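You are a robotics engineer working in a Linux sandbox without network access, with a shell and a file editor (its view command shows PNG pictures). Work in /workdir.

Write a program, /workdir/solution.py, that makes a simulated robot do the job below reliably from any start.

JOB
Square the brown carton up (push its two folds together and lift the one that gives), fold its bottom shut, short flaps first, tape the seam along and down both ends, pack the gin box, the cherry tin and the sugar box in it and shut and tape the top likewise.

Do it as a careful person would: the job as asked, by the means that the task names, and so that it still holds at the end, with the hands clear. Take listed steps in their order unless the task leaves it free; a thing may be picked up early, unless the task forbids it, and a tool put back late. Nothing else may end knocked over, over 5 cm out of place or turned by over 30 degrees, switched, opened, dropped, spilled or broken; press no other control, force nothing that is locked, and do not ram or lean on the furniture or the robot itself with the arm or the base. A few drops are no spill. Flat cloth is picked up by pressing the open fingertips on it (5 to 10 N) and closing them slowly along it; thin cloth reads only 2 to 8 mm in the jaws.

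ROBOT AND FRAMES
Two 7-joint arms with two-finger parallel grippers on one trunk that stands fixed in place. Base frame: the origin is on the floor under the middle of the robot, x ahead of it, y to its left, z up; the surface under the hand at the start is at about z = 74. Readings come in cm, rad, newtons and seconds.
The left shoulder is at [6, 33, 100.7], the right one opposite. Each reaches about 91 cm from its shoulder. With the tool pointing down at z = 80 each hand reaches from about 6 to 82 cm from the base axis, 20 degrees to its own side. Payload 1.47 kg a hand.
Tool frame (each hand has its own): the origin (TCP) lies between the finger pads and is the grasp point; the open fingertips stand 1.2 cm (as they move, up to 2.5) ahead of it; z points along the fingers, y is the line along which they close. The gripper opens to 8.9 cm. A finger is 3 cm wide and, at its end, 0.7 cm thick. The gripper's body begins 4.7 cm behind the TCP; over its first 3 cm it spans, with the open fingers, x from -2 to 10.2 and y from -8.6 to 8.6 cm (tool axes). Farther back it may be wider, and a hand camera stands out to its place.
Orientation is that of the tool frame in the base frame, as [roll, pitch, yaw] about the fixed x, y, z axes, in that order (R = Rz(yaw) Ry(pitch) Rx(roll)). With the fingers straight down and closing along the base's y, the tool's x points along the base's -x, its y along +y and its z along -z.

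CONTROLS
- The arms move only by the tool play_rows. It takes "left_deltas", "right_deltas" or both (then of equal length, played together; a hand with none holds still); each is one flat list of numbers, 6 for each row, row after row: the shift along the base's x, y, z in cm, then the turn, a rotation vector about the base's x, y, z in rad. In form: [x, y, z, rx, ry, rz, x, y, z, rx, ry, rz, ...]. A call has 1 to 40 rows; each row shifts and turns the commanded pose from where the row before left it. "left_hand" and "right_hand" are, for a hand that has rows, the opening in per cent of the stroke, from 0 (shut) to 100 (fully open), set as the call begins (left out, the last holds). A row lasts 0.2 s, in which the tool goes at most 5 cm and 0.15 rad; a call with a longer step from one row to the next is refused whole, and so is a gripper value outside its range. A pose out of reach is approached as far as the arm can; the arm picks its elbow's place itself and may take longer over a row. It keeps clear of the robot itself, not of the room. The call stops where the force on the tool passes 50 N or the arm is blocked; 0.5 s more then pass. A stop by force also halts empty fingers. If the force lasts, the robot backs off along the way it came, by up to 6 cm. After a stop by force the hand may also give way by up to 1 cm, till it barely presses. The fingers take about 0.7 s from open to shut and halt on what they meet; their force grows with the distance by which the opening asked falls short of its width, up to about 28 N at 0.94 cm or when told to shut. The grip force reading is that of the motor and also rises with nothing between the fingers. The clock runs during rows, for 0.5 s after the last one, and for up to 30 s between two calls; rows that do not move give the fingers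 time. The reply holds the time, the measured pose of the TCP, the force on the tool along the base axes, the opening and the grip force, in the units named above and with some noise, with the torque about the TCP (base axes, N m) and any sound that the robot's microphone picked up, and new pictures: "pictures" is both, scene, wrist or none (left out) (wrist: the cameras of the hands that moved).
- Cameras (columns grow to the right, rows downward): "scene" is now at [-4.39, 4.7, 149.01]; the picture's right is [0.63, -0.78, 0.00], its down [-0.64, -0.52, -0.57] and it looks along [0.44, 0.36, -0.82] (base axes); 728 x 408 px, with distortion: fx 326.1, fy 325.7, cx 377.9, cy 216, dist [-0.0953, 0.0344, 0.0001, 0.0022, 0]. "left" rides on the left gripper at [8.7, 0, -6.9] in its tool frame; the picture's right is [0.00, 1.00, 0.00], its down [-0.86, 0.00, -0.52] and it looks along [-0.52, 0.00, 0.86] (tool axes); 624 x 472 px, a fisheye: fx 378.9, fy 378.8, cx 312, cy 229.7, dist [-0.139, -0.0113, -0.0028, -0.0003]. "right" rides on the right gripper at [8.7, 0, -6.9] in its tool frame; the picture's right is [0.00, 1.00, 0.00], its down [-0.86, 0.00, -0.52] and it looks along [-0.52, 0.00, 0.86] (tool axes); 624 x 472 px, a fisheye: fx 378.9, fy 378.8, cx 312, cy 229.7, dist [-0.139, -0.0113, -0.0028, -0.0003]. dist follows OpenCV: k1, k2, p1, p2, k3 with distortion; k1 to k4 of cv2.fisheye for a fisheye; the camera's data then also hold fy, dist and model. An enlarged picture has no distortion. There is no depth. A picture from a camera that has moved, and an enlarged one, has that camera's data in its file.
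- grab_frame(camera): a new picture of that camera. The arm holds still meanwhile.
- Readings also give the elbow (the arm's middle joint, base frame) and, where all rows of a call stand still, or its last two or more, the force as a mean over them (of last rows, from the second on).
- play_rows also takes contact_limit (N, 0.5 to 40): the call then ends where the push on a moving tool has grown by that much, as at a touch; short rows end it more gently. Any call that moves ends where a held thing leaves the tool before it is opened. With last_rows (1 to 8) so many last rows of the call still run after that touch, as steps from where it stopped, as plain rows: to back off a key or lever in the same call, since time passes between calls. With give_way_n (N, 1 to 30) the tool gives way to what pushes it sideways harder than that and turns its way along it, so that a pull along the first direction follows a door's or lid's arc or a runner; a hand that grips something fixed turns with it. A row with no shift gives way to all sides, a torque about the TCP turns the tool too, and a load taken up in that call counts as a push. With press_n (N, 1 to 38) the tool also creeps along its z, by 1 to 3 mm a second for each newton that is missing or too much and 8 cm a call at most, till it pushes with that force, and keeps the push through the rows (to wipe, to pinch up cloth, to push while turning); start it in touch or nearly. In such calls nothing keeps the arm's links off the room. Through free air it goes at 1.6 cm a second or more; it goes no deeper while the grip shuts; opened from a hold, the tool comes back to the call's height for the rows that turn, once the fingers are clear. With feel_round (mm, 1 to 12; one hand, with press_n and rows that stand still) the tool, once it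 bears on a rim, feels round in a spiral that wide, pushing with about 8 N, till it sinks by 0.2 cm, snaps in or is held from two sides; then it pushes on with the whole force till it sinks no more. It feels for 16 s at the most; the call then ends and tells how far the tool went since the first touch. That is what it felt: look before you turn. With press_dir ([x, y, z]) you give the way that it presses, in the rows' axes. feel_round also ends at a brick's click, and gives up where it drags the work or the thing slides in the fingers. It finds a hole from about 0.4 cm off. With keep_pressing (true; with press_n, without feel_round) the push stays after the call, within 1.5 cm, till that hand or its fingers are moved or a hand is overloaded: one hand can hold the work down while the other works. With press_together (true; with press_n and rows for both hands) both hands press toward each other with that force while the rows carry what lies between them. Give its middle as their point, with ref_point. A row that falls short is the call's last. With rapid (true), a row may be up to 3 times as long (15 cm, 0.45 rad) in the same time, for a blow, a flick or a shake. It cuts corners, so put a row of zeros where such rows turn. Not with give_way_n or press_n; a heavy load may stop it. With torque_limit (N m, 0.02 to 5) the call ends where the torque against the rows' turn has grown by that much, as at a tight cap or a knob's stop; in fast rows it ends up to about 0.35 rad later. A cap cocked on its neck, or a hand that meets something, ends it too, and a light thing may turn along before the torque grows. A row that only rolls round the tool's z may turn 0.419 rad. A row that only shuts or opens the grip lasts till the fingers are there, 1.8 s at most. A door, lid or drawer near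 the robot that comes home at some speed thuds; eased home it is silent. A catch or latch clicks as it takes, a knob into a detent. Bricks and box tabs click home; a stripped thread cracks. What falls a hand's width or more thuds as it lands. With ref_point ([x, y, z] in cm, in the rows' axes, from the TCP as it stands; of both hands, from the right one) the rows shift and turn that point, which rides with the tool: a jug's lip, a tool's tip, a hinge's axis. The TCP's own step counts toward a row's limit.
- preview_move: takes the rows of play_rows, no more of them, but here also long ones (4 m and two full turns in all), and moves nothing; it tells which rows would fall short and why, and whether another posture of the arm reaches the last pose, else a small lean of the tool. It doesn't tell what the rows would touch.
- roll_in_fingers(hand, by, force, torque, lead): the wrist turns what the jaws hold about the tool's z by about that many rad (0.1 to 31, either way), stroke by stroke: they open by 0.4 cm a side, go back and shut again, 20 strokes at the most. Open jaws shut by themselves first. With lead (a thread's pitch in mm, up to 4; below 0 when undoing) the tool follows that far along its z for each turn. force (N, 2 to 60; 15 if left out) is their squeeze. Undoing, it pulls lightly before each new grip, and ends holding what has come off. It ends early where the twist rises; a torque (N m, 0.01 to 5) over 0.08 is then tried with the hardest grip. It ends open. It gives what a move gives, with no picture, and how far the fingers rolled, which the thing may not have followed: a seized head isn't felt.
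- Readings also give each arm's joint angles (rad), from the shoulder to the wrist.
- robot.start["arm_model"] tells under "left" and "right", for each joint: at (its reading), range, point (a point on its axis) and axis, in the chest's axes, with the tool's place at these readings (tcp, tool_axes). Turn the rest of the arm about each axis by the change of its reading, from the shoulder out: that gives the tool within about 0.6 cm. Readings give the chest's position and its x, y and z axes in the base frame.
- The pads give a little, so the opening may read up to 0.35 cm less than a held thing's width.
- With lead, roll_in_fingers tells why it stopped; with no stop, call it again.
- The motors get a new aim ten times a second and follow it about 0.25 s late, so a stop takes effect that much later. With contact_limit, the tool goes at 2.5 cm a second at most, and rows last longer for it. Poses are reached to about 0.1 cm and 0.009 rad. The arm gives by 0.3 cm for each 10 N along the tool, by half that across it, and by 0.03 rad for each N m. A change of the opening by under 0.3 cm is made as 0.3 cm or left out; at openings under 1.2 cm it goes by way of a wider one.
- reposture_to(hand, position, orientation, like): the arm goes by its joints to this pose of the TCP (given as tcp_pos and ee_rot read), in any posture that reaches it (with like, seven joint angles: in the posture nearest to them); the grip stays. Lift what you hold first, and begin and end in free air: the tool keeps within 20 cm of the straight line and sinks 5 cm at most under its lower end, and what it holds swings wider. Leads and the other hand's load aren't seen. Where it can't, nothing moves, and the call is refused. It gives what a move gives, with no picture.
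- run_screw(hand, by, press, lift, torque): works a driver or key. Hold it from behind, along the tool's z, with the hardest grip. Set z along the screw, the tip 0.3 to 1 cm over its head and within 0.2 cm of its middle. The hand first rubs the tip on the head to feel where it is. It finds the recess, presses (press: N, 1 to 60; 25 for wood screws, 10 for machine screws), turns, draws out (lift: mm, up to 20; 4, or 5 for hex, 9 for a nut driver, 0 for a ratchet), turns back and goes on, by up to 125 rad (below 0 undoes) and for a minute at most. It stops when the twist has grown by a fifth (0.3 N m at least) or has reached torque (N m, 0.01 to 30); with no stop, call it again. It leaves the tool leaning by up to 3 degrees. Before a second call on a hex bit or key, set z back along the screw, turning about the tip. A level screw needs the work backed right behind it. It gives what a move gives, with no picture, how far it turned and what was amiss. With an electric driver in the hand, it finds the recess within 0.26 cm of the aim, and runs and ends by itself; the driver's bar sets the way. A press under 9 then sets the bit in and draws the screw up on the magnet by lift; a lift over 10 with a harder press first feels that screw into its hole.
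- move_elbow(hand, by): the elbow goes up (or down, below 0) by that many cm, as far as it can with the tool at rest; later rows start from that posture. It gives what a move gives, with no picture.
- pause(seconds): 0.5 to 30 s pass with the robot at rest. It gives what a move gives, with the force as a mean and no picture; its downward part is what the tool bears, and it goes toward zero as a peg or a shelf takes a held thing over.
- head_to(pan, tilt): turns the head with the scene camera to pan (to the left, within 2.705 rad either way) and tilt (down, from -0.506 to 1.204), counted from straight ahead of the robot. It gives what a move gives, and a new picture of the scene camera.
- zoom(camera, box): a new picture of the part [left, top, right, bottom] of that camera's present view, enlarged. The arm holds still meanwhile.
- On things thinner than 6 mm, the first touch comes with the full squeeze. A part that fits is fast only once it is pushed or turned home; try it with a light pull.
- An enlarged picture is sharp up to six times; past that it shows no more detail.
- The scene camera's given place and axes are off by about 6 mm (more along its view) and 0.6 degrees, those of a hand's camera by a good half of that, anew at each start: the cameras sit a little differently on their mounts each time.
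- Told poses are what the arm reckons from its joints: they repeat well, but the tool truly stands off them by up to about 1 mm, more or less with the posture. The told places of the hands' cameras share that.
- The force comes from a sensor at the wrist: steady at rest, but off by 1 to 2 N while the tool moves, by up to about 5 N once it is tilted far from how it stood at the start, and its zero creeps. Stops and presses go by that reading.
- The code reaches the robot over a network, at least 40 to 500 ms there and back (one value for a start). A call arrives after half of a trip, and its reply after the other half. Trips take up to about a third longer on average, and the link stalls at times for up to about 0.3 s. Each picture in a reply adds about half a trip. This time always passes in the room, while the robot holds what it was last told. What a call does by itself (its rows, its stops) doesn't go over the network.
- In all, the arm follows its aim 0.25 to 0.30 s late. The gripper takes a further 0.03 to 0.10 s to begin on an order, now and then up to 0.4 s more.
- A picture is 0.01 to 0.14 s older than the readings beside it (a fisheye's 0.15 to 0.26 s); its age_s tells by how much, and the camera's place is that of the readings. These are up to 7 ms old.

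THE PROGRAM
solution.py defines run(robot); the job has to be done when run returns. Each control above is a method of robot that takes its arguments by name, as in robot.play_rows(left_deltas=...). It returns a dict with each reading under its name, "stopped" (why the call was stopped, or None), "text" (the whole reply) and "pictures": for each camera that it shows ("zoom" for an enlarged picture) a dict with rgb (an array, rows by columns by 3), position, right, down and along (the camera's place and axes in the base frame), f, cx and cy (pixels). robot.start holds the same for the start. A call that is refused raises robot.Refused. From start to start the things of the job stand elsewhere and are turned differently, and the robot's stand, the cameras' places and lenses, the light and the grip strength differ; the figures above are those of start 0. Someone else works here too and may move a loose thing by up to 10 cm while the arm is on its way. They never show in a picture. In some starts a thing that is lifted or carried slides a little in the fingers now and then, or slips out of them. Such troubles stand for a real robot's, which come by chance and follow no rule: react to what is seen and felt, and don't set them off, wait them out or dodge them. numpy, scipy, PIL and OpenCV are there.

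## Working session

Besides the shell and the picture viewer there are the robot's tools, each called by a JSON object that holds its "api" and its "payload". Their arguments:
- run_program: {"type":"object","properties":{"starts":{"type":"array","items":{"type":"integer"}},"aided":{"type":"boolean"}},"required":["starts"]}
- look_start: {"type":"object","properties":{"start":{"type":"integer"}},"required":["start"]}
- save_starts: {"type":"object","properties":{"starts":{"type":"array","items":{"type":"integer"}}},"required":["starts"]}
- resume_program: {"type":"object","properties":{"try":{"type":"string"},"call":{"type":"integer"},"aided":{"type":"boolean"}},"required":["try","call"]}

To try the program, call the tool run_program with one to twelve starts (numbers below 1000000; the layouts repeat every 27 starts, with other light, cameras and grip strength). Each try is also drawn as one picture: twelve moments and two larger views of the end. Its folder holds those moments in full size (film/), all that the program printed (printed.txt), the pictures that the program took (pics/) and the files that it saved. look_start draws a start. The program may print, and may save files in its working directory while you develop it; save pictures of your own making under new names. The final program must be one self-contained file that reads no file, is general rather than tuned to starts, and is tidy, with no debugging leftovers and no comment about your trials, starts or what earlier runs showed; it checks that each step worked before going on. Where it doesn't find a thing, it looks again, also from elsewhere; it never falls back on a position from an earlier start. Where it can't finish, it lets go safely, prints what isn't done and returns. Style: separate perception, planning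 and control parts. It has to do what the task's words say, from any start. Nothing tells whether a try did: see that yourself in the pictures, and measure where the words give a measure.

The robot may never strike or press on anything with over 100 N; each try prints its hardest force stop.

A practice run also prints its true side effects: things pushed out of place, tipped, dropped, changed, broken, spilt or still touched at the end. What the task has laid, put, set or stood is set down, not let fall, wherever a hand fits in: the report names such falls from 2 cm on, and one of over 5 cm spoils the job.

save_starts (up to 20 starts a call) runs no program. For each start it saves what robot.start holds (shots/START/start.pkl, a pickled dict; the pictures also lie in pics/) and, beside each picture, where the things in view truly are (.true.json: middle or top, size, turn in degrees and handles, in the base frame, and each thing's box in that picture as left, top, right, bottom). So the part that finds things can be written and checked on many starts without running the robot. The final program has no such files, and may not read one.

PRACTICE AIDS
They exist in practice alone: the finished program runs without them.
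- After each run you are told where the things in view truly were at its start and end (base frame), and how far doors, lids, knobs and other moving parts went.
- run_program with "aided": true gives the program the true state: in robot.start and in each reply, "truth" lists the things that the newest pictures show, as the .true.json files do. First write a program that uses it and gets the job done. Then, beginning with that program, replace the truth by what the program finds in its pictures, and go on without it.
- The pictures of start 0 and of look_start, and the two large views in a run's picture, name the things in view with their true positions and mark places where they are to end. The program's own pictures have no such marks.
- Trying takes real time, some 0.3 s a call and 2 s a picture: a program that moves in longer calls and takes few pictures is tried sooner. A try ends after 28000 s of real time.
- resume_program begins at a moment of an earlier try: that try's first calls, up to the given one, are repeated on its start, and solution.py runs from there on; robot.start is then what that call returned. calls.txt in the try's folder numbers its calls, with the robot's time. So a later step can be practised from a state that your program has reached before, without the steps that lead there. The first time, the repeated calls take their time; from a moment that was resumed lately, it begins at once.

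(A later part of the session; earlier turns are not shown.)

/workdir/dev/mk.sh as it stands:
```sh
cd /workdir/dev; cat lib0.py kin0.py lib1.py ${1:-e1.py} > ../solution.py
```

```bash
cd /workdir; wc -l src/*.py; cat src/mk.sh; cat dev/ed.py; cat src/p0_base.py
```

```text
   115 src/dbg.py
    90 src/p0_base.py
   418 src/p1_see.py
   180 src/p2_arm.py
   469 src/p3_plan.py
   201 src/p4_control.py
   671 src/p5_job.py
  2144 total
# usage: mk.sh [LAST [RUNDIR CK]]
cd /workdir/src; cat p0_base.py p1*.py p2*.py p3*.py p4*.py p5*.py dbg.py > ../solution.py
python3 - "$@" >> ../solution.py <<'PY'
import sys,base64,pickle
a=sys.argv[1:]; print('LAST =',a[0] if a else 99)
if len(a)>1:
    b=open(f'/workdir/runs/{a[1]}/ck{a[2]}.pkl','rb').read(); print('CK =',repr(base64.b64encode(b).decode())); print('resume at call',pickle.loads(b)['n'],file=sys.stderr)
else: print('CK = None')
PY
python3 -m py_compile ../solution.py
def sub(p,a,b,cnt=1):
    s=open(p).read(); assert a in s,(p,a); open(p,'w').write(s.replace(a,b,cnt))
def cut(p,a,b,new):
    s=open(p).read(); i=s.index(a); j=s.index(b,i) if b else len(s); open(p,'w').write(s[:i]+new+s[j:])
P0,P1,P2,P3,P4,P5,D=['/workdir/src/'+n for n in ('p0_base.py','p1_see.py','p2_arm.py','p3_plan.py','p4_control.py','p5_job.py','dbg.py')]
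"""Make up a flat carton, tape its bottom, pack three goods in it, and tape its top.

Parts: geometry, perception (pictures to poses), planning (poses and arm postures),
control (moves and touches) and the job's steps. Lengths in cm, forces in N, base frame.
"""
import re
from contextlib import suppress
from dataclasses import dataclass
from functools import partial
from itertools import cycle

import cv2
import numpy as np
from scipy import ndimage, optimize
from scipy.spatial.transform import Rotation

# ================================================================ geometry

X, Y, Z = np.eye(3)
HANDS = ('left', 'right')
TABLE = 74.0


class Trouble(Exception):
    """A step cannot be carried out, or did not work."""


def unit(v):
    v = np.asarray(v, float)
    return v / np.linalg.norm(v)


def cos(degrees):
    return np.cos(np.radians(degrees))


def sin(degrees):
    return np.sin(np.radians(degrees))


def turn(axis, degrees):
    return Rotation.from_rotvec(unit(axis) * np.radians(degrees)).as_matrix()


def rotvec(matrix):
    return Rotation.from_matrix(matrix).as_rotvec()


def heading(degrees):
    return np.array([cos(degrees), sin(degrees), 0.0])


def bearing(v):
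    return float(np.degrees(np.arctan2(v[1], v[0])))


def wrap(degrees, period=360.0):
    return (degrees + period / 2) % period - period / 2


def at_height(p, z):
    return np.array([p[0], p[1], z])


def frame(z, x):
    """Tool axes with the fingers along z and the camera's side toward x."""
    z = unit(z)
    x = unit(np.asarray(x, float) - z * np.dot(x, z))
    return np.column_stack([x, np.cross(z, x), z])


def shifted(pose, by):
    return pose[0] + by, pose[1]


def backed(pose, by):
    """The pose drawn back along its fingers."""
    return shifted(pose, -pose[1][:, 2] * by)


def between(a, b, share):
    spin = Rotation.from_rotvec(rotvec(b[1] @ a[1].T) * share).as_matrix()
    return a[0] + (b[0] - a[0]) * share, spin @ a[1]


def gap(a, b):
    """Distance (cm) and angle (rad) between two poses."""
    return np.linalg.norm(b[0] - a[0]), np.linalg.norm(rotvec(b[1] @ a[1].T))
```

```bash
cd /workdir; cat src/p1_see.py
```

```text
# ================================================================ perception

class View:
    """A picture with its camera. fix (shift, turn; in the mount's axes) corrects the camera's told place;
    front is the x of the table's front edge."""

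    def __init__(self, picture, fix=np.zeros(6), front=0.0, mount=None):
        self.rgb = cv2.GaussianBlur(picture['rgb'].astype(np.float32), (0, 0), 0.7)
        axes = np.array([picture[k] for k in ('right', 'down', 'along')], float).T
        self.mount = axes if mount is None else mount
        self.place = np.array(picture['position'], float) + self.mount @ fix[:3]
        self.axes = Rotation.from_rotvec(self.mount @ fix[3:]).as_matrix() @ axes
        self.focal = np.array([picture['f'], picture.get('fy', picture['f'])])
        self.middle = np.array([picture['cx'], picture['cy']]) - 0.5
        self.dist, self.fisheye = picture.get('dist'), picture.get('model') == 'fisheye'
        self.front = front
        self.grey = table_grey(self.colours(plane(np.arange(40, 85, 0.5), np.arange(-35, 44, 0.5), TABLE)))

    def project(self, points):
        x, y, z = np.moveaxis((np.asarray(points, float) - self.place) @ self.axes, -1, 0)
        k = self.dist
        if self.fisheye:
            r = np.hypot(x, y) + 1e-9
            t = np.arctan2(r, z)
            scale = np.where(t < 1.0, t * np.polyval([k[3], k[2], k[1], k[0], 1], t * t), 9) / r
            u, v = x * scale, y * scale
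        else:
            u, v = x / np.maximum(z, 1e-3), y / np.maximum(z, 1e-3)
            if k is not None:
                r2 = u * u + v * v
                g = np.polyval([k[4], k[1], k[0], 1], r2)
                u, v = (u * g + 2 * k[2] * u * v + k[3] * (r2 + 2 * u * u),
                        v * g + k[2] * (r2 + 2 * v * v) + 2 * k[3] * u * v)
        return np.stack([u, v], -1) * self.focal + self.middle

    def at_level(self, points, z):
        """Where the lines of sight through the points reach the height z."""
        sight = points - self.place
        return self.place + sight * ((z - self.place[2]) / sight[..., 2:])

    def colours(self, points):
        """The colours at a grid of points; NaN outside the picture."""
        pixels = np.clip(self.project(points), -9, 9999).astype(np.float32)
        return cv2.remap(self.rgb, pixels[..., 0], pixels[..., 1], cv2.INTER_LINEAR, borderValue=(np.nan,) * 3)


def plane(xs, ys, z):
    return np.stack([*np.meshgrid(xs, ys, indexing='ij'), np.full((len(xs), len(ys)), z)], -1)


def table_grey(colours):
    """The table's colour: the commonest of the nearly colourless ones."""
    c = colours.reshape(-1, 3)
    c = c[np.isfinite(c[:, 0])]
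    c = c[(c.min(1) > 0.72 * c.max(1)) & (c.max(1) > 40) & (c.max(1) < 215)]
    if len(c) < 50:
        return np.full(3, 110.0)
    return np.median(c, 0)


def shades(colours, grey):
    """Hue (degrees), saturation and brightness, all against the table's grey."""
    return np.moveaxis(cv2.cvtColor(np.nan_to_num(colours / grey).astype(np.float32), cv2.COLOR_RGB2HSV), -1, 0)


def block(size, centre):
    signs = np.array([[i, j, k] for i in (-1, 1) for j in (-1, 1) for k in (-1, 1)])
    return np.asarray(centre, float) + signs * np.asarray(size) / 2


def drum(radius, height, centre):
    return np.array([centre + heading(a) * radius + Z * s * height / 2 for a in range(0, 360, 18) for s in (-1, 1)])


@dataclass
class Spot:
    """Where a thing stands on the table; its own x axis points along yaw (degrees)."""
    x: float
    y: float
    yaw: float

    @property
    def foot(self):
        return np.array([self.x, self.y, TABLE])

    @property
    def along(self):
        return heading(self.yaw)

    @property
    def across(self):
        return heading(self.yaw + 90)

    def world(self, points):
        return self.foot + np.asarray(points, float) @ np.array([self.along, self.across, Z])

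    def local(self, points):
        return (points - self.foot) @ np.array([self.along, self.across, Z]).T

    def toward(self, other, share):
        return Spot(self.x + (other.x - self.x) * share, self.y + (other.y - self.y) * share,
                    self.yaw + (other.yaw - self.yaw) * share)

    def distance(self, other):
        return float(np.hypot(self.x - other.x, self.y - other.y))


@dataclass
class Shape:
    """A thing's convex parts in its own frame, and its colours: (hue from, hue to, saturation from, to)."""
    parts: list
    colours: list
    period: float = 180.0

    @property
    def points(self):
        return np.vstack(self.parts)

    def likeness(self, colours, grey):
        """From 1 where a pixel has the thing's colour to -1 where it has not; 0 where it is too dark to tell."""
        hue, saturation, value = shades(colours, grey)
        like = np.full(hue.shape, -1.0, np.float32)
        for low, high, pale, deep in self.colours:
            inside = ((high - low) / 2 - np.abs(wrap(hue - (low + high) / 2))) / 4
            like = np.maximum(like, np.minimum.reduce([inside, (saturation / pale - 1) * 2, (deep - saturation) * 20]))
        return np.minimum(like, 1) * np.clip((value - 0.22) / 0.15, 0, 1)


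CARD, TAPE, RED = (18, 48, 0.24, 0.85), (20, 45, 0.56, 2), (-20, 14, 0.4, 2)
GOODS = {'gin box': (12.5, 5.5, 3.4), 'sugar box': (8.5, 5.0, 3.5), 'cherry tin': (5.6, 5.6, 4.0)}
GUN, ROLL = 'tape gun', np.array([12.95, 2.57, 3.25])
HUB, HUB_RADIUS = np.array([12.95, 2.57, 2.75]), 3.4    # the top of the roll's hub, from the handle's middle
SHAPES = {
    'gin box': Shape([block(GOODS['gin box'], Z * 1.7)], [(80, 190, 0.09, 2), (42, 84, 0.2, 2)]),
    'sugar box': Shape([block(GOODS['sugar box'], Z * 1.75)], [(205, 250, 0.2, 2)]),
    'cherry tin': Shape([drum(2.8, 4.0, Z * 2)], [(-35, 20, 0.18, 2), (14, 45, 0.3, 2)], 1),
    GUN: Shape([drum(5.3, 4.8, ROLL), block((13, 2.0, 3.0), (0.3, 0, 2.9))], [TAPE, RED], 360),
}

FOLD, WALL = 20.0, 16.0                           # from the flat carton's middle to each fold; a short wall's length
LONG, SHORT, FLAP, SKIN = 12.2, 8.2, 8.0, 0.18    # middle to the end and side walls, a flap, half the card
SHORT_HINGE, LONG_HINGE = 4.7, 5.1                # from the carton's middle toward an open end
# Where the carton's long axis, short axis and the end being worked on point, as seen from its spot.
LYING, CROSSWISE = np.array([Y, -Z, -X]).T, np.array([Y, -X, Z]).T
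LENGTHWISE, ON_END = np.eye(3), np.array([Z, Y, -X]).T
# How far an end's flaps are bent inward: the left and the right short one, the left and the right long one.
OPEN, SHORTS_FOLDED, ONE_LONG_FOLDED = (0, 0, 0, 0), (90, 90, 0, 0), (90, 90, 0, 49)
FOLDED, SHUT = (90, 90, 49, 49), (90, 90, 90, 90)


class Sleeve(Shape):
    """The carton before it is square, with its short walls raised by the angle. Its spot is where it would lie flat."""

    def __init__(self, angle):
        rise = WALL * np.array([0, -cos(angle), sin(angle)])
        wall = block((26.1, 2 * FOLD - WALL, 0.35), (0, WALL / 2, 0.28))
        super().__init__([np.vstack([wall, wall + rise])], [CARD])
        self.angle = angle


FLAT = Sleeve(2)


class Carton(Shape):
    """The squared carton in a stance, with the flaps of the end being worked on and those of its other end."""

    def __init__(self, stance, flaps, other_flaps):
        parts = [block((2 * (LONG + SKIN), 2 * (SHORT + SKIN), 2 * LONG_HINGE), np.zeros(3))]
        walls = [(X * side * LONG, Y * SHORT, SHORT_HINGE) for side in (1, -1)]
        walls += [(Y * side * SHORT, X * LONG, LONG_HINGE) for side in (1, -1)]
        for end, angles in ((Z, flaps), (-Z, other_flaps)):
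            for (wall, edge, hinge), angle in zip(walls, angles):
                out = unit(wall)
                reach, face = end * cos(angle) - out * sin(angle), end * sin(angle) + out * cos(angle)
                parts.append(wall + end * hinge + reach * FLAP / 2
                             + block((2, FLAP, 2 * SKIN), np.zeros(3)) @ np.array([edge, reach, face]))
        parts = [part @ stance.T for part in parts]
        self.height = -min(part[:, 2].min() for part in parts)
        super().__init__([part + Z * self.height for part in parts], [CARD])
        self.stance, self.flaps, self.other_flaps = stance, flaps, other_flaps
        self.half = np.abs(stance) @ (LONG, SHORT, LONG_HINGE)
        self.top = self.height + LONG_HINGE + SKIN    # of the shut flaps

    def middle(self, spot):
        return spot.foot + Z * self.height

    def with_flaps(self, flaps):
        return Carton(self.stance, flaps, self.other_flaps)


class Outline:
    """Compares a shape's outline with what one picture shows round a spot."""

    def __init__(self, view, shape, near, reach, hidden):
        points = shape.points
        self.shape, self.view, self.eye = shape, view, view.place
        self.middle = near.world((points.min(0) + points.max(0)) / 2)
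        self.axes = frame(self.middle - self.eye, Y if abs(unit(self.middle - self.eye)[1]) < 0.8 else X)
        self.depth = np.linalg.norm(self.middle - self.eye)
        half = 0.62 * np.linalg.norm(np.ptp(points, axis=0)) + reach
        self.size = 280
        self.scale = self.size / 2 / half
        steps = (np.arange(self.size) - self.size / 2) / self.scale
        self.grid = self.middle + steps[None, :, None] * self.axes[:, 0] + steps[:, None, None] * self.axes[:, 1]
        colours = view.colours(self.grid)
        self.like = shape.likeness(colours, view.grey)
        discs = np.zeros(self.like.shape, np.uint8)
        for centre, radius in zip(hidden.centres, hidden.radii) if hidden else ():
            depth = (centre - self.eye) @ self.axes[:, 2]
            if radius < depth < self.depth:
                cv2.circle(discs, tuple(self.pixels(centre).astype(int).tolist()),
                           int(radius * self.scale * self.depth / depth), 1, -1)
        self.hidden = ((discs > 0) & (self.like < 0)) | np.isnan(colours[..., 0])
        floor = view.at_level(self.grid, TABLE)[..., 0] < view.front - 1
        self.like[self.hidden | (floor & (self.like > 0))] = 0

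    def pixels(self, points):
        p = (points - self.eye) @ self.axes
        return p[..., :2] / np.maximum(p[..., 2:], 1.0) * self.depth * self.scale + self.size / 2

    def mask(self, spot):
        mask = np.zeros(self.like.shape, np.uint8)
        for part in self.shape.parts:
            hull = cv2.convexHull((self.pixels(spot.world(part)) * 16).round().astype(np.int32))
            cv2.fillConvexPoly(mask, hull, 255, cv2.LINE_AA, 4)
        return mask

    def score(self, spot):
        return float(self.mask(spot).ravel() @ self.like.ravel()) / 255 / self.scale ** 2

    def quality(self, spot):
        """The share of the outline's inside that has the thing's colour, less that of a rim round it."""
        mask = self.mask(spot) > 127
        rim = ndimage.binary_dilation(mask, iterations=max(2, int(self.scale))) & ~ndimage.binary_dilation(mask)
        seen = np.abs(self.like) > 0.3
        if (mask & seen).sum() < 0.3 * mask.sum() or not (rim & seen).any():
            return 0.0
        return float((self.like[mask & seen] > 0).mean() - 0.5 * (self.like[rim & seen] > 0).mean())

    def best_shift(self, spot, reach):
        """The spot moved, by up to reach, to where its outline holds most of the thing's colour."""
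        mask = (self.mask(spot) / 255).astype(np.float32)
        sums = cv2.filter2D(self.like, -1, mask, anchor=(self.size // 2,) * 2, borderType=cv2.BORDER_CONSTANT)
        moves = (self.view.at_level(self.grid, self.middle[2]) - self.middle)[..., :2]
        sums[np.linalg.norm(moves, axis=-1) > reach] = -np.inf
        dx, dy = moves[np.unravel_index(np.argmax(sums), sums.shape)]
        return Spot(spot.x + dx, spot.y + dy, spot.yaw)


@dataclass
class Match:
    spot: Spot
    quality: float    # 1 where the outline fits perfectly
    cover: float      # how much of the picture it explains
    hidden: float     # the share of the outline that is behind the arms or outside the picture
    kept: float       # the cover at the spot where the search began, as a share of that at this one


def fit(view, shape, near, reach, swing, hidden=None):
    """The spot within reach (cm) and swing (degrees) of near at which the shape explains the view best."""
    wide, swing = Outline(view, shape, near, reach, hidden), min(swing, shape.period / 2)
    spot = max((wide.best_shift(Spot(near.x, near.y, near.yaw + a), reach)
                for a in np.linspace(-swing, swing, 2 * int(swing / 9) + 1)), key=wide.score)
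    for scale in (1.0, 0.3):
        outline, start = Outline(view, shape, spot, 2.0, hidden), np.array([spot.x, spot.y, spot.yaw])
        simplex = start + np.vstack([np.zeros(3), np.diag([1, 1, 5])]) * scale
        spot = Spot(*optimize.minimize(lambda v: -outline.score(Spot(*v)), start, method='Nelder-Mead',
                                       options=dict(initial_simplex=simplex, xatol=0.02, fatol=0.01)).x)
    return Match(spot, outline.quality(spot), outline.score(spot) / outline.depth ** 2,
                 np.average(outline.hidden, weights=outline.mask(spot) + 1e-6), wide.score(near) / max(wide.score(spot), 1))


def share_seen(view, name, spot, height):
    """The share of a good's top that shows its colours, if it stands at the spot, that high over the table."""
    length, width, tall = GOODS[name]
    top = plane(np.linspace(-0.35, 0.35, 12) * length, np.linspace(-0.35, 0.35, 12) * width, height + tall)
    colours = Shape([], SHAPES[name].colours[:1])
    return float((colours.likeness(view.colours(spot.world(top)), view.grey) > 0).mean())


def taped_share(view, shape, spot):
    """The shares of the seam, and of the near wall just under it, that are deeper in colour than the card beside."""
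    def share(track):
        points = spot.world([[(along, across, z) for across in (-6, -5, 5, 6, -1, 0, 1)] for along, z in track])
        saturation = shades(view.colours(points), view.grey)[1]
        log('tape contrast', np.median(saturation[:, 4:], 1) - np.median(saturation[:, :4], 1))
        return float((np.median(saturation[:, 4:], 1) - np.median(saturation[:, :4], 1) > 0.08).mean())
    return (share([(along, shape.top) for along in range(-11, 12, 2)]),
            share([(-LONG - SKIN, shape.top - depth) for depth in (1.5, 2.2, 2.9, 3.6)]))


def hub_offset(view, handle, axes):
    """How far off (cm) the red hub in the tape roll is seen, if the gun in the hand has this handle place and axes."""
    rims = np.array([[HUB + heading(angle) * (HUB_RADIUS + off) for angle in range(0, 360, 10)]
                     for off in (-0.9, -0.3, 0.3, 0.9)])

    def contrast(offset):
        red, green, blue = np.moveaxis(view.colours(handle + (rims + offset) @ axes.T), -1, 0)
        yellow = (green - blue) / (red + 5)
        return np.nansum(yellow[2:] - yellow[:2])
    rough = max((np.array([x, 0, z]) for x in np.arange(-3, 3.1, 0.5) for z in np.arange(-5, 2.1, 0.5)), key=contrast)
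    return optimize.minimize(lambda offset: -contrast(offset), rough, method='Nelder-Mead',
                             options=dict(initial_simplex=rough + 0.4 * np.eye(4, 3), xatol=0.02)).x


@dataclass
class Room:
    front: float     # x of the table's front edge
    left: float      # y of the table's left edge; the window stands just beyond it
    leaflet: Spot    # the middle of the foot of the leaflet, which stands at the back

    @property
    def back(self):
        return self.leaflet.x - LEAFLET * abs(sin(self.leaflet.yaw))


LEAFLET = 22.0    # half its width


def largest(mask):
    labels = ndimage.label(mask)[0]
    return labels == 1 + np.argmax(np.bincount(labels.ravel(), minlength=2)[1:])


def find_room(view):
    """The table's front and left edges and the foot of the leaflet, from the head camera."""
    xs, ys = np.arange(12, 112, 0.25), np.arange(-40, 75, 0.25)
    _, saturation, value = shades(view.colours(plane(xs, ys, TABLE)), view.grey)
    table = largest(ndimage.binary_opening((saturation < 0.14) & (value > 0.72) & (value < 1.45), iterations=2))
    if table.sum() < 15000:
        raise Trouble('the table is not to be seen')
    front = float(np.percentile(xs[table.argmax(0)][table.any(0)], 25))
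    rows = table[(xs > front + 2) & (xs < front + 45)]
    left = float(np.percentile(ys[::-1][rows[:, ::-1].argmax(1)][rows.any(1)], 75))
    paper = (saturation < 0.25) & (value > 1.4) & (xs[:, None] > front + 25) & (ys < left - 6) & (ys > left - 80)
    paper = largest(ndimage.binary_opening(paper))
    if paper.sum() < 600:
        raise Trouble('the back of the table is not to be seen')
    edge = np.column_stack([xs[paper.argmax(0)], ys])[paper.any(0)]

    def foot(yaw):
        depth = edge @ heading(yaw)[:2]
        return edge[depth < np.percentile(depth, 5) + 0.6]
    yaw = max(range(-30, 31), key=lambda yaw: len(foot(yaw)))
    return Room(front, left, Spot(*(foot(yaw).min(0) + foot(yaw).max(0)) / 2, yaw))


def search(view, shape, xs, ys):
    """Where, within the given stretch of the table, the shape's main part shows best by its main colour."""
    part = shape.parts[0]
    size, middle = np.ptp(part, axis=0), part.mean(0)
    xs, ys = np.arange(*xs, 0.4), np.arange(*ys, 0.4)
    like = Shape([part], shape.colours[:1]).likeness(view.colours(plane(xs, ys, TABLE + middle[2])), view.grey)
    like = ndimage.gaussian_filter(like, size[:2].min() / 0.4 / 3, mode='constant', cval=-1)
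    i, j = np.unravel_index(np.argmax(like), like.shape)
    return Spot(xs[i] - middle[0], ys[j] - middle[1], 0.0)


def middle_of(name, spot):
    return spot.world(SHAPES[name].points.mean(0))


def find_thing(view, name, room, further=0):
    """Searches for a good on the left of the table, or for the tape gun on the right; or so much further in."""
    ys = (room.left - 92, room.left - 50 + further) if name == GUN else (room.left - 42 - further, room.left)
    near = search(view, SHAPES[name], (room.front, room.front + 50), ys)
    return fit(view, SHAPES[name], near, 6, 70 if name == GUN else 90)


def calibrate(sightings):
    """The cameras' mount errors, from (camera, view, thing, point) sightings of the same things."""
    cameras, things = ('scene',) + HANDS, sorted({s[2] for s in sightings})
    spread = np.array([[0.6] * 3 + [0.011] * 3] + [[0.3] * 3 + [0.006] * 3] * 2)

    def misses(v):
        fixes, places = v[:18].reshape(3, 6) * spread, v[18:].reshape(-1, 2)
        out = []
        for camera, view, thing, point in sightings:
            fix = fixes[cameras.index(camera)]
            eye = view.place + view.mount @ fix[:3]
            ray = Rotation.from_rotvec(view.mount @ fix[3:]).apply(point - view.place)
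            miss = ((eye + ray * (point[2] - eye[2]) / ray[2])[:2] - places[things.index(thing)]) / 0.15
            out.append(miss / (1 + miss @ miss / 4) ** 0.25)
        return np.concatenate(out + [v[:18]])

    first = {thing: point[:2] for _, _, thing, point in sightings}
    found = optimize.least_squares(misses, np.concatenate([np.zeros(18)] + [first[thing] for thing in things]))
    return dict(zip(cameras, found.x[:18].reshape(3, 6) * spread))


class Eyes:
    """Takes pictures, with the cameras' mount errors taken out."""

    def __init__(self, robot):
        self.robot = robot
        self.fix = {camera: np.zeros(6) for camera in ('scene',) + HANDS}
        self.wide, self.front = None, 0.0
        self.head_poses = cycle([(0.2, 0.9), (0.4, 0.8), (0.0, 1.0)])

    def turn_head(self):
        """Points the head at the table, each time a little differently."""
        pan, tilt = next(self.head_poses)
        self.wide = self.robot.head_to(pan=pan, tilt=tilt)['pictures']['scene']

    def head(self, points=None):
        """What the head camera sees now; enlarged round the points, if any are given."""
        if points is None:
            self.wide = self.robot.grab_frame(camera='scene')['pictures']['scene']
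        wide = View(self.wide, self.fix['scene'], self.front)
        if points is None:
            return wide
        pixels = np.clip(wide.project(points), 0, wide.rgb.shape[1::-1])
        box = [int(v) for v in (*pixels.min(0), *pixels.max(0))]
        zoom = self.robot.zoom(camera='scene', box=box)['pictures']['zoom']
        return View(zoom, self.fix['scene'], self.front, wide.mount)

    def wrist(self, hand):
        return View(self.robot.grab_frame(camera=hand)['pictures'][hand], self.fix[hand], self.front)
```

```bash
cd /workdir; cat src/p2_arm.py src/p4_control.py
```

```text
# ================================================================ planning: free room and arm postures

@dataclass
class Bulk:
    """A box with rounded corners that stands on the table; it may lean toward its x by so many degrees."""
    spot: Spot
    half: tuple
    top: float
    rounding: float = 0.0
    lean: float = 0.0

    def distance(self, points):
        p = self.spot.local(points)
        out = np.abs(p @ turn(Y, self.lean)[:, :2]) - self.half
        aside = np.linalg.norm(np.maximum(out, 0), axis=-1) + np.minimum(out.max(-1), 0) - self.rounding
        return np.maximum(aside, p[..., 2] - self.top)


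@dataclass
class Balls:
    centres: np.ndarray
    radii: np.ndarray
    top = 0.0    # there is no use in going over them

    def distance(self, points):
        return (np.linalg.norm(points[..., None, :] - self.centres, axis=-1) - self.radii).min(-1)


def bulks(things):
    """What the goods and the tape gun take up where they lie."""
    out = []
    for name, spot in things.items():
        if name == GUN:
            roll, nose = (Spot(*spot.world(p)[:2], spot.yaw) for p in (ROLL, (16, -2.5, 0)))
            out += [Bulk(spot, (6.8, 1), 4.4), Bulk(roll, (0, 0), 5.7, 5.3), Bulk(nose, (9.5, 2.5), 5.9)]
        else:
            length, width, height = GOODS[name]
            rounding = width / 2 if length == width else 0
            out.append(Bulk(spot, (length / 2 - rounding, width / 2 - rounding), height, rounding))
    return out


def fixtures(room):
    """The leaflet and the window."""
    return [Bulk(Spot(*room.leaflet.world((6, 0, 0))[:2], room.leaflet.yaw), (6, LEAFLET + 1), 27, lean=25),
            Bulk(Spot(50, room.left + 50.5, 0), (150, 50), 200)]


def clearance(points, obstacles):
    return min((bulk.distance(points).min() for bulk in obstacles), default=np.inf)


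@dataclass
class Load:
    """What a hand holds, in its tool frame: balls round it (place, radius), and the side that may not point down."""
    balls: list
    top: np.ndarray


LIGHT_LOAD = Load([], -Z)


class Arm:
    """Kinematics of one arm, on many postures at once."""

    def __init__(self, start, hand):
        model = start['arm_model'][hand]
        chest, origin = np.array(start['chest axes']).T, np.array(start['chest position'])
        self.rest = np.array(model['at'])
        self.low, self.high = np.array(model['range']).T
        self.points = np.array(model['point']) @ chest.T + origin
        self.axes = np.array([unit(a) for a in model['axis']]) @ chest.T
        self.tcp = chest @ model['tcp'] + origin
        tool = chest @ np.array(model['tool_axes']).T
        self.tool = frame(tool[:, 2], tool[:, 0])
        self.skew = [np.cross(np.eye(3), a) for a in self.axes]
        self.side, self.load = SIDES[hand], LIGHT_LOAD

    def forward(self, q):
        spin, shift = np.tile(np.eye(3), (len(q), 1, 1)), np.zeros((len(q), 3))
        points, axes = np.empty((2, len(q), 7, 3))
        for i, (point, skew) in enumerate(zip(self.points, self.skew)):
            points[:, i], axes[:, i] = spin @ point + shift, spin @ self.axes[i]
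            d = (q[:, i] - self.rest[i])[:, None, None]
            spin = spin @ (np.eye(3) + np.sin(d) * skew + (1 - np.cos(d)) * (skew @ skew))
            shift = points[:, i] - spin @ point
        return spin @ self.tcp + shift, spin @ self.tool, points, axes

    def solve(self, pose, q, rounds):
        """Least joint motion to the pose; gives the postures and how far each falls short."""
        for _ in range(rounds):
            p, tool, points, axes = self.forward(q)
            miss = np.hstack([(pose[0] - p) / 30, rotvec(pose[1] @ tool.transpose(0, 2, 1))])
            jt = np.concatenate([np.cross(axes, p[:, None] - points) / 30, axes], axis=2)
            step = (jt @ np.linalg.solve(jt.transpose(0, 2, 1) @ jt + 1e-4 * np.eye(6), miss[..., None]))[..., 0]
            step *= 0.3 / np.maximum(np.abs(step).max(1, keepdims=True), 0.3)
            q = np.clip(q + step, self.low, self.high)
        return q, 30 * np.abs(miss).max(1)

    def balls(self, q):
        """Centres and radii of balls that hold the links, and of those that hold the hand."""
        p, tool, points, axes = self.forward(q)
        shoulder, upper, elbow, wrist = (points[:, i] for i in (1, 2, 3, 4))
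        fore = wrist + axes[:, 4] * np.sum(axes[:, 4] * (elbow - wrist), 1, keepdims=True)
        out = axes[:, 3] * self.side    # the forearm is cranked to this side
        links = [(elbow + out * 7, 6), (fore + (wrist - fore) * 0.27 + out * 7, 6), (elbow - out * 2, 6)]
        links += [(upper, 7), ((shoulder + upper) / 2, 8)]
        links += [(wrist + axes[:, 5] * s, 5.5) for s in (-3.5, 3.5)]
        links += [(fore + (wrist - fore) * s, 6) for s in (0.25, 0.5, 0.75)]
        links += [(p - tool[:, :, 2] * s, 5) for s in (22, 27)]
        parts = [((0, 3, 0), 2.5), ((0, -3, 0), 2.5), ((0, 5.5, -6), 3.2), ((0, -5.5, -6), 3.2),
                 ((8.5, 0, -7.5), 3.2), ((-3, 0, -16), 5), ((0, 0, -12), 5)]
        hand = [(p + tool @ np.array(place, float), r) for place, r in parts + self.load.balls]
        return [(np.stack([c for c, _ in group], 1), np.array([r for _, r in group])) for group in (links, hand)]

    def clearance(self, q, obstacles):
        """Free room (cm) between each posture and the obstacles."""
        return np.min([(bulk.distance(centres) - radii).min(1) for centres, radii in self.balls(q) for bulk in obstacles], 0)

    def margin(self, q, room):
        """Free room (cm) round each posture. Joint limits and singular postures count in; a near touch counts extra."""
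        (links, radii), (hand, hand_radii) = self.balls(q)
        every, all_radii = np.concatenate([links, hand], 1), np.r_[radii, hand_radii]
        fixed = np.minimum(*(bulk.distance(every) - all_radii + 0.5 for bulk in fixtures(room)))
        mast = np.hypot(every[..., 0] + 8, every[..., 1]) - all_radii - 6
        table = links[..., 2] - radii - TABLE - 6
        limits = 25 * np.minimum(q - self.low, self.high - q)
        stretch = 25 * (q[:, 3:4] - 0.35)
        singular = 12 * (np.hypot(np.sin(q[:, 1:2]), np.cos(q[:, 2:3])) - 0.25)
        upset = 25 * (self.forward(q)[1][:, 2:] @ self.load.top + 0.25)
        return np.concatenate([fixed + 3 * np.minimum(fixed - 1.5, 0), mast, table, limits, stretch, singular, upset], 1).min(1)

    def trace(self, q, way):
        """The postures that each of q passes through on the way's straight lines, and how far they fall short."""
        for a, b in zip(way, way[1:]):
            distance, angle = gap(a, b)
            count = int(max(distance / 3, angle / 0.12)) + 1
            for k in range(1, count + 1):
                q, short = self.solve(between(a, b, k / count), q, 3)
                yield q, short

    def follow(self, q, way, room):
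        """The least margin while each posture follows the way, and where it ends."""
        worst = self.margin(q, room)
        for after, short in self.trace(q, way):
            calm, q = 15 * (0.6 - np.abs(after - q).max(1)), after
            worst = np.minimum.reduce([worst, calm, np.where(short > 0.3, -20 - short, self.margin(q, room))])
        return worst, q

    def would_touch(self, q, way, room):
        """Whether the arm would run into the leaflet or the window if it followed the way from the posture."""
        free = self.clearance(np.vstack([q] + [after for after, _ in self.trace(q[None], way)]), fixtures(room))
        return free.min() < min(-0.7, free[0] - 0.3)

    def postures(self, pose):
        """Postures that reach the pose, with the elbow in many places."""
        toward = np.radians(bearing(pose[0] - pose[1][:, 2] * 25 - self.points[0]))
        seeds = [[toward + swing, pitch, -swing, 1.8, 0, 1.2, roll] for swing in np.linspace(-1.2, 1.2, 7)
                 for pitch in (-0.4, 0.5) for roll in (-2, 0, 2)]
        q, short = self.solve(pose, np.array(seeds), 40)
        return q[short < 0.05]

    def best_posture(self, way, room, now=None, obstacles=()):
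        """The posture at the way's first pose that leaves most room: on the way, and on the swing to it from now."""
        q = self.postures(way[0])
        if not len(q):
            return -99.0, -99.0, None
        on_way = self.follow(q, way, room)[0]
        on_swing, cost = np.full(len(q), np.inf), np.abs(q[:, [2, 4]]) @ (1.0, 0.4) + 3 * (np.abs(q[:, 2]) > 2.2)
        if now is not None:
            allowed = max(0.0, 3 - self.margin(now[None], room)[0])
            for share in np.linspace(0.06, 0.94, 15):
                passing = now + (q - now) * share
                on_swing = np.minimum.reduce([on_swing, self.margin(passing, room) + allowed,
                                              self.clearance(passing, obstacles)])
            cost += 0.1 * np.abs(q - now).sum(1)
        best = np.argmax(np.minimum(np.minimum(on_way, on_swing), 6) - cost)
        return on_way[best], on_swing[best], q[best]


# ================================================================ control

class Hands:
    """Moves the two hands and keeps track of the poses that they are told to hold."""

    def __init__(self, robot):
        self.robot, self.reply = robot, robot.start
        self.arms = {hand: Arm(robot.start, hand) for hand in HANDS}
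        self.aim = {hand: self.pose(hand) for hand in HANDS}
        self.room = Room(front=20.0, left=max(45.0, self.pose('left')[0][1] + 10.5), leaflet=Spot(62, 15, 0))
        self.held, self.sounds = dict.fromkeys(HANDS), ''

    def pose(self, hand):
        return (np.array(self.reply[hand + '_tcp_pos'], float),
                Rotation.from_euler('xyz', self.reply[hand + '_ee_rot']).as_matrix())

    def force(self, hand):
        return np.array(self.reply[hand + '_wrist_force'], float)

    def forces(self):
        return {hand: self.force(hand) for hand in HANDS}

    def squeeze(self, across, zero):
        """The lesser of the forces with which the two hands push toward each other."""
        return min((self.force(hand) - zero[hand]) @ across * SIDES[hand] for hand in HANDS)

    def width(self, hand):
        return self.reply[hand + '_gripper_width']

    def joints(self, hand):
        return np.array(self.reply[hand + '_joint angles'], float)

    def balls(self, hands=HANDS, wider=1.0):
        """Balls that hold the arms as they stand."""
        groups = [group for hand in hands for group in self.arms[hand].balls(self.joints(hand)[None])]
        return Balls(np.vstack([centres[0] for centres, _ in groups]), np.hstack([radii for _, radii in groups]) + wider)

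    def note(self, hand, name):
        """Notes what the hand holds from now on."""
        self.held[hand], self.arms[hand].load = name, GUN_LOAD if name == GUN else LIGHT_LOAD

    def holds(self, hand):
        """The name of what the hand holds, unless that has slipped out."""
        if self.held[hand] and abs(self.width(hand) - GRIPS[self.held[hand]]) > 0.7:
            self.note(hand, None)
        return self.held[hand]

    def heard(self, sound):
        """Whether the sound came since this was last asked."""
        sounds, self.sounds = self.sounds, ''
        return sound in sounds

    def call(self, control, **arguments):
        try:
            self.reply = getattr(self.robot, control)(**arguments)
        except self.robot.Refused as refusal:
            raise Trouble(f'a move was refused: {refusal}')
        self.sounds += ' '.join(line for line in self.reply['text'].split('\n') if 'heard' in line)

    def wait(self, seconds):
        self.call('pause', seconds=seconds)

    def rows(self, ways, step, turn_step):
        """Cuts the ways into rows, as many for one hand as for the other; and gives the leg that each row is in."""
        now, rows, legs = dict(self.aim), {hand: [] for hand in ways}, []
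        for leg, poses in enumerate(zip(*ways.values())):
            deltas = {hand: np.r_[pose[0] - now[hand][0], rotvec(pose[1] @ now[hand][1].T)]
                      for hand, pose in zip(ways, poses)}
            count = max(max(np.linalg.norm(d[:3]) / step, np.linalg.norm(d[3:]) / turn_step) for d in deltas.values())
            count = max(1, int(np.ceil(count - 1e-6)))
            legs += [leg] * count
            for hand, pose in zip(ways, poses):
                rows[hand] += [deltas[hand] / count] * count
                now[hand] = pose
        return rows, legs

    def move(self, ways, step=3.0, turn_step=0.14, rest=0, grip=None, carrying=False, **options):
        """The hands go through their lists of poses in step. False if a touch ended the move."""
        for hand, way in ways.items():
            if self.arms[hand].would_touch(self.joints(hand), [self.aim[hand]] + way, self.room):
                raise Trouble(f'the {hand} arm has no room for its next move')
        rows, legs = self.rows(ways, step, turn_step)
        rows = {hand: np.array(r + [np.zeros(6)] * rest) for hand, r in rows.items()}
        for hand, width in (grip or {}).items():
            options[hand + '_hand'] = float(np.clip(width / STROKE * 100, 0, 100))
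        for first in range(0, len(legs) + rest, 40):
            part = {hand + '_deltas': r[first:first + 40].ravel().round(5).tolist() for hand, r in rows.items()}
            self.call('play_rows', **part, **options)
            stopped = self.reply['stopped'] or ('out of reach' if 'commanded pose' in self.reply['text'] else None)
            if not stopped:
                continue
            self.aim = {hand: self.pose(hand) for hand in HANDS}
            log('STOP', self.reply['stopped'] or self.reply['text'][-400:]); show(self, 'at')
            if 'as much as was asked' in stopped:
                return False
            parted = re.search(r'row (\d+) \((\w+) hand\): the held thing left', stopped)
            if not parted or carrying or self.held[parted[2]]:
                raise Trouble(f'a move did not get to its end: {stopped}')
            # The fingers have only parted from card that they were pressing on.
            leg = legs[min(first + int(parted[1]), len(legs)) - 1]
            return self.move({hand: way[leg:] for hand, way in ways.items()}, step, turn_step, rest, **options)
        self.aim.update({hand: way[-1] for hand, way in ways.items()})
        return True

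    def ease(self, ways, limit=8, slack=0.5, **options):
        """Goes slowly, and no further than to something that is in the way; that may lie slack from the end."""
        if not self.move(ways, contact_limit=limit, **options):
            if max(gap(self.aim[hand], way[-1])[0] for hand, way in ways.items()) > slack:
                raise Trouble('something is in the way of a hand')

    def grip(self, hand, width):
        """Opens or shuts the fingers where they are; gives the opening that they reach."""
        self.move({hand: [self.aim[hand]]}, grip={hand: width}, rest=4)
        return self.width(hand)

    def press(self, hands, way, force, reach, zero=None):
        """Steps along the way till each hand pushes with the force; gives how far each went."""
        zero, gone = zero or self.forces(), dict.fromkeys(hands, 0.0)
        while True:
            missing = {hand: force + (self.force(hand) - zero[hand]) @ way for hand in hands}
            steps = {hand: min(lack / 28, 0.3) if lack > 1.5 else 0.0 for hand, lack in missing.items()}
            if not any(steps.values()):
                return gone
            gone = {hand: gone[hand] + steps[hand] for hand in hands}
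            if max(gone.values()) > reach:
                raise Trouble('there was nothing to press on')
            self.move({hand: [shifted(self.aim[hand], way * steps[hand])] for hand in hands})

    def drag(self, ways, force):
        """Presses down with the force and goes along the level ways."""
        zero = self.forces()
        for poses in zip(*ways.values()):
            self.press(ways, -Z, force, 2.0, zero)
            self.move({hand: [(at_height(place, self.aim[hand][0][2]), tool)]
                       for hand, (place, tool) in zip(ways, poses)}, step=1.2)
            show(self, 'drag')

    def margin(self, ways):
        """The least free room (cm) that the arms have on the ways, each in its best posture."""
        return min(self.arms[hand].best_posture(way, self.room)[0] for hand, way in ways.items())

    def can_follow(self, hand, way):
        """Whether the arm, as it stands, can follow the way in straight lines."""
        rows = self.rows({hand: way}, np.inf, np.inf)[0][hand]
        return 'every row is in reach' in self.robot.preview_move(**{hand + '_deltas': np.ravel(rows).tolist()})['text']

    def reposture(self, hand, pose, posture):
        """Goes by the joints to the pose, in the posture; if the robot finds no way to that, in one of its choice."""
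        goal = dict(hand=hand, position=pose[0].tolist(), orientation=Rotation.from_matrix(pose[1]).as_euler('xyz').tolist())
        try:
            self.call('reposture_to', like=posture.tolist(), **goal)
        except Trouble:
            log('The posture was refused', hand, self.joints(hand), posture)
            self.call('reposture_to', **goal)
        self.aim[hand] = self.pose(hand)
        if self.reply['stopped']:
            raise Trouble(f'a move did not get to its end: {self.reply["stopped"]}')

    def swing(self, hand, way, obstacles):
        """Goes by the joints to the way's first pose, in a posture from which the whole way can be followed."""
        other = self.balls([h for h in HANDS if h != hand], -2)
        route = plan_route(self.arms[hand], self.aim[hand], self.joints(hand), way, self.room, obstacles + [other], STOPS[hand])
        for swing in route:
            swung(hand, swing.margin, swing.posture, len(route))
            if swing.margin < -3:
                raise Trouble(f'the {hand} arm has no posture for its next move')
            if gap(swing.start, self.aim[hand])[0] > 0.3:
                self.move({hand: [swing.start]}, step=4)
            self.reposture(hand, swing.end, swing.posture)
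        if gap(self.aim[hand], way[0])[0] > 0.3:
            self.move({hand: way[:1]}, step=4)


class Roller:
    """Rolls the tape gun along marks with their forces, and learns from these how far off the roller is."""

    def __init__(self, hands, weights):
        self.hands, self.error = hands, np.zeros(3)
        self.weights = weights    # (the gun's axes, the force read in free air) for two leans

    def force(self, axes):
        (first, first_force), (last, last_force) = self.weights
        share = (axes[2, 1] - first[2, 1]) / (last[2, 1] - first[2, 1])
        return self.hands.force('right') - first_force - (last_force - first_force) * share

    def run(self, marks):
        self.hands.move(dict(right=[mark.pressing(self.error) for mark in marks]), step=0.8, turn_step=0.06)
        rolled(self, marks[-1])

    def feel(self, marks):
        """Stops at each mark till the roller presses as it should. False if it never did at one of them."""
        return all([any(self.adjust(mark) for _ in range(8)) for mark in marks])

    def adjust(self, mark):
        self.run([mark])
        lack = mark.force - self.force(mark.axes) @ mark.normal
        give = mark.normal @ gun_give(mark.axes) @ mark.normal
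        self.error = np.clip(self.error - mark.normal * 0.7 * lack * give, -1.8, 1.8)
        return -0.4 * mark.force < lack < mark.force - 3.6
```

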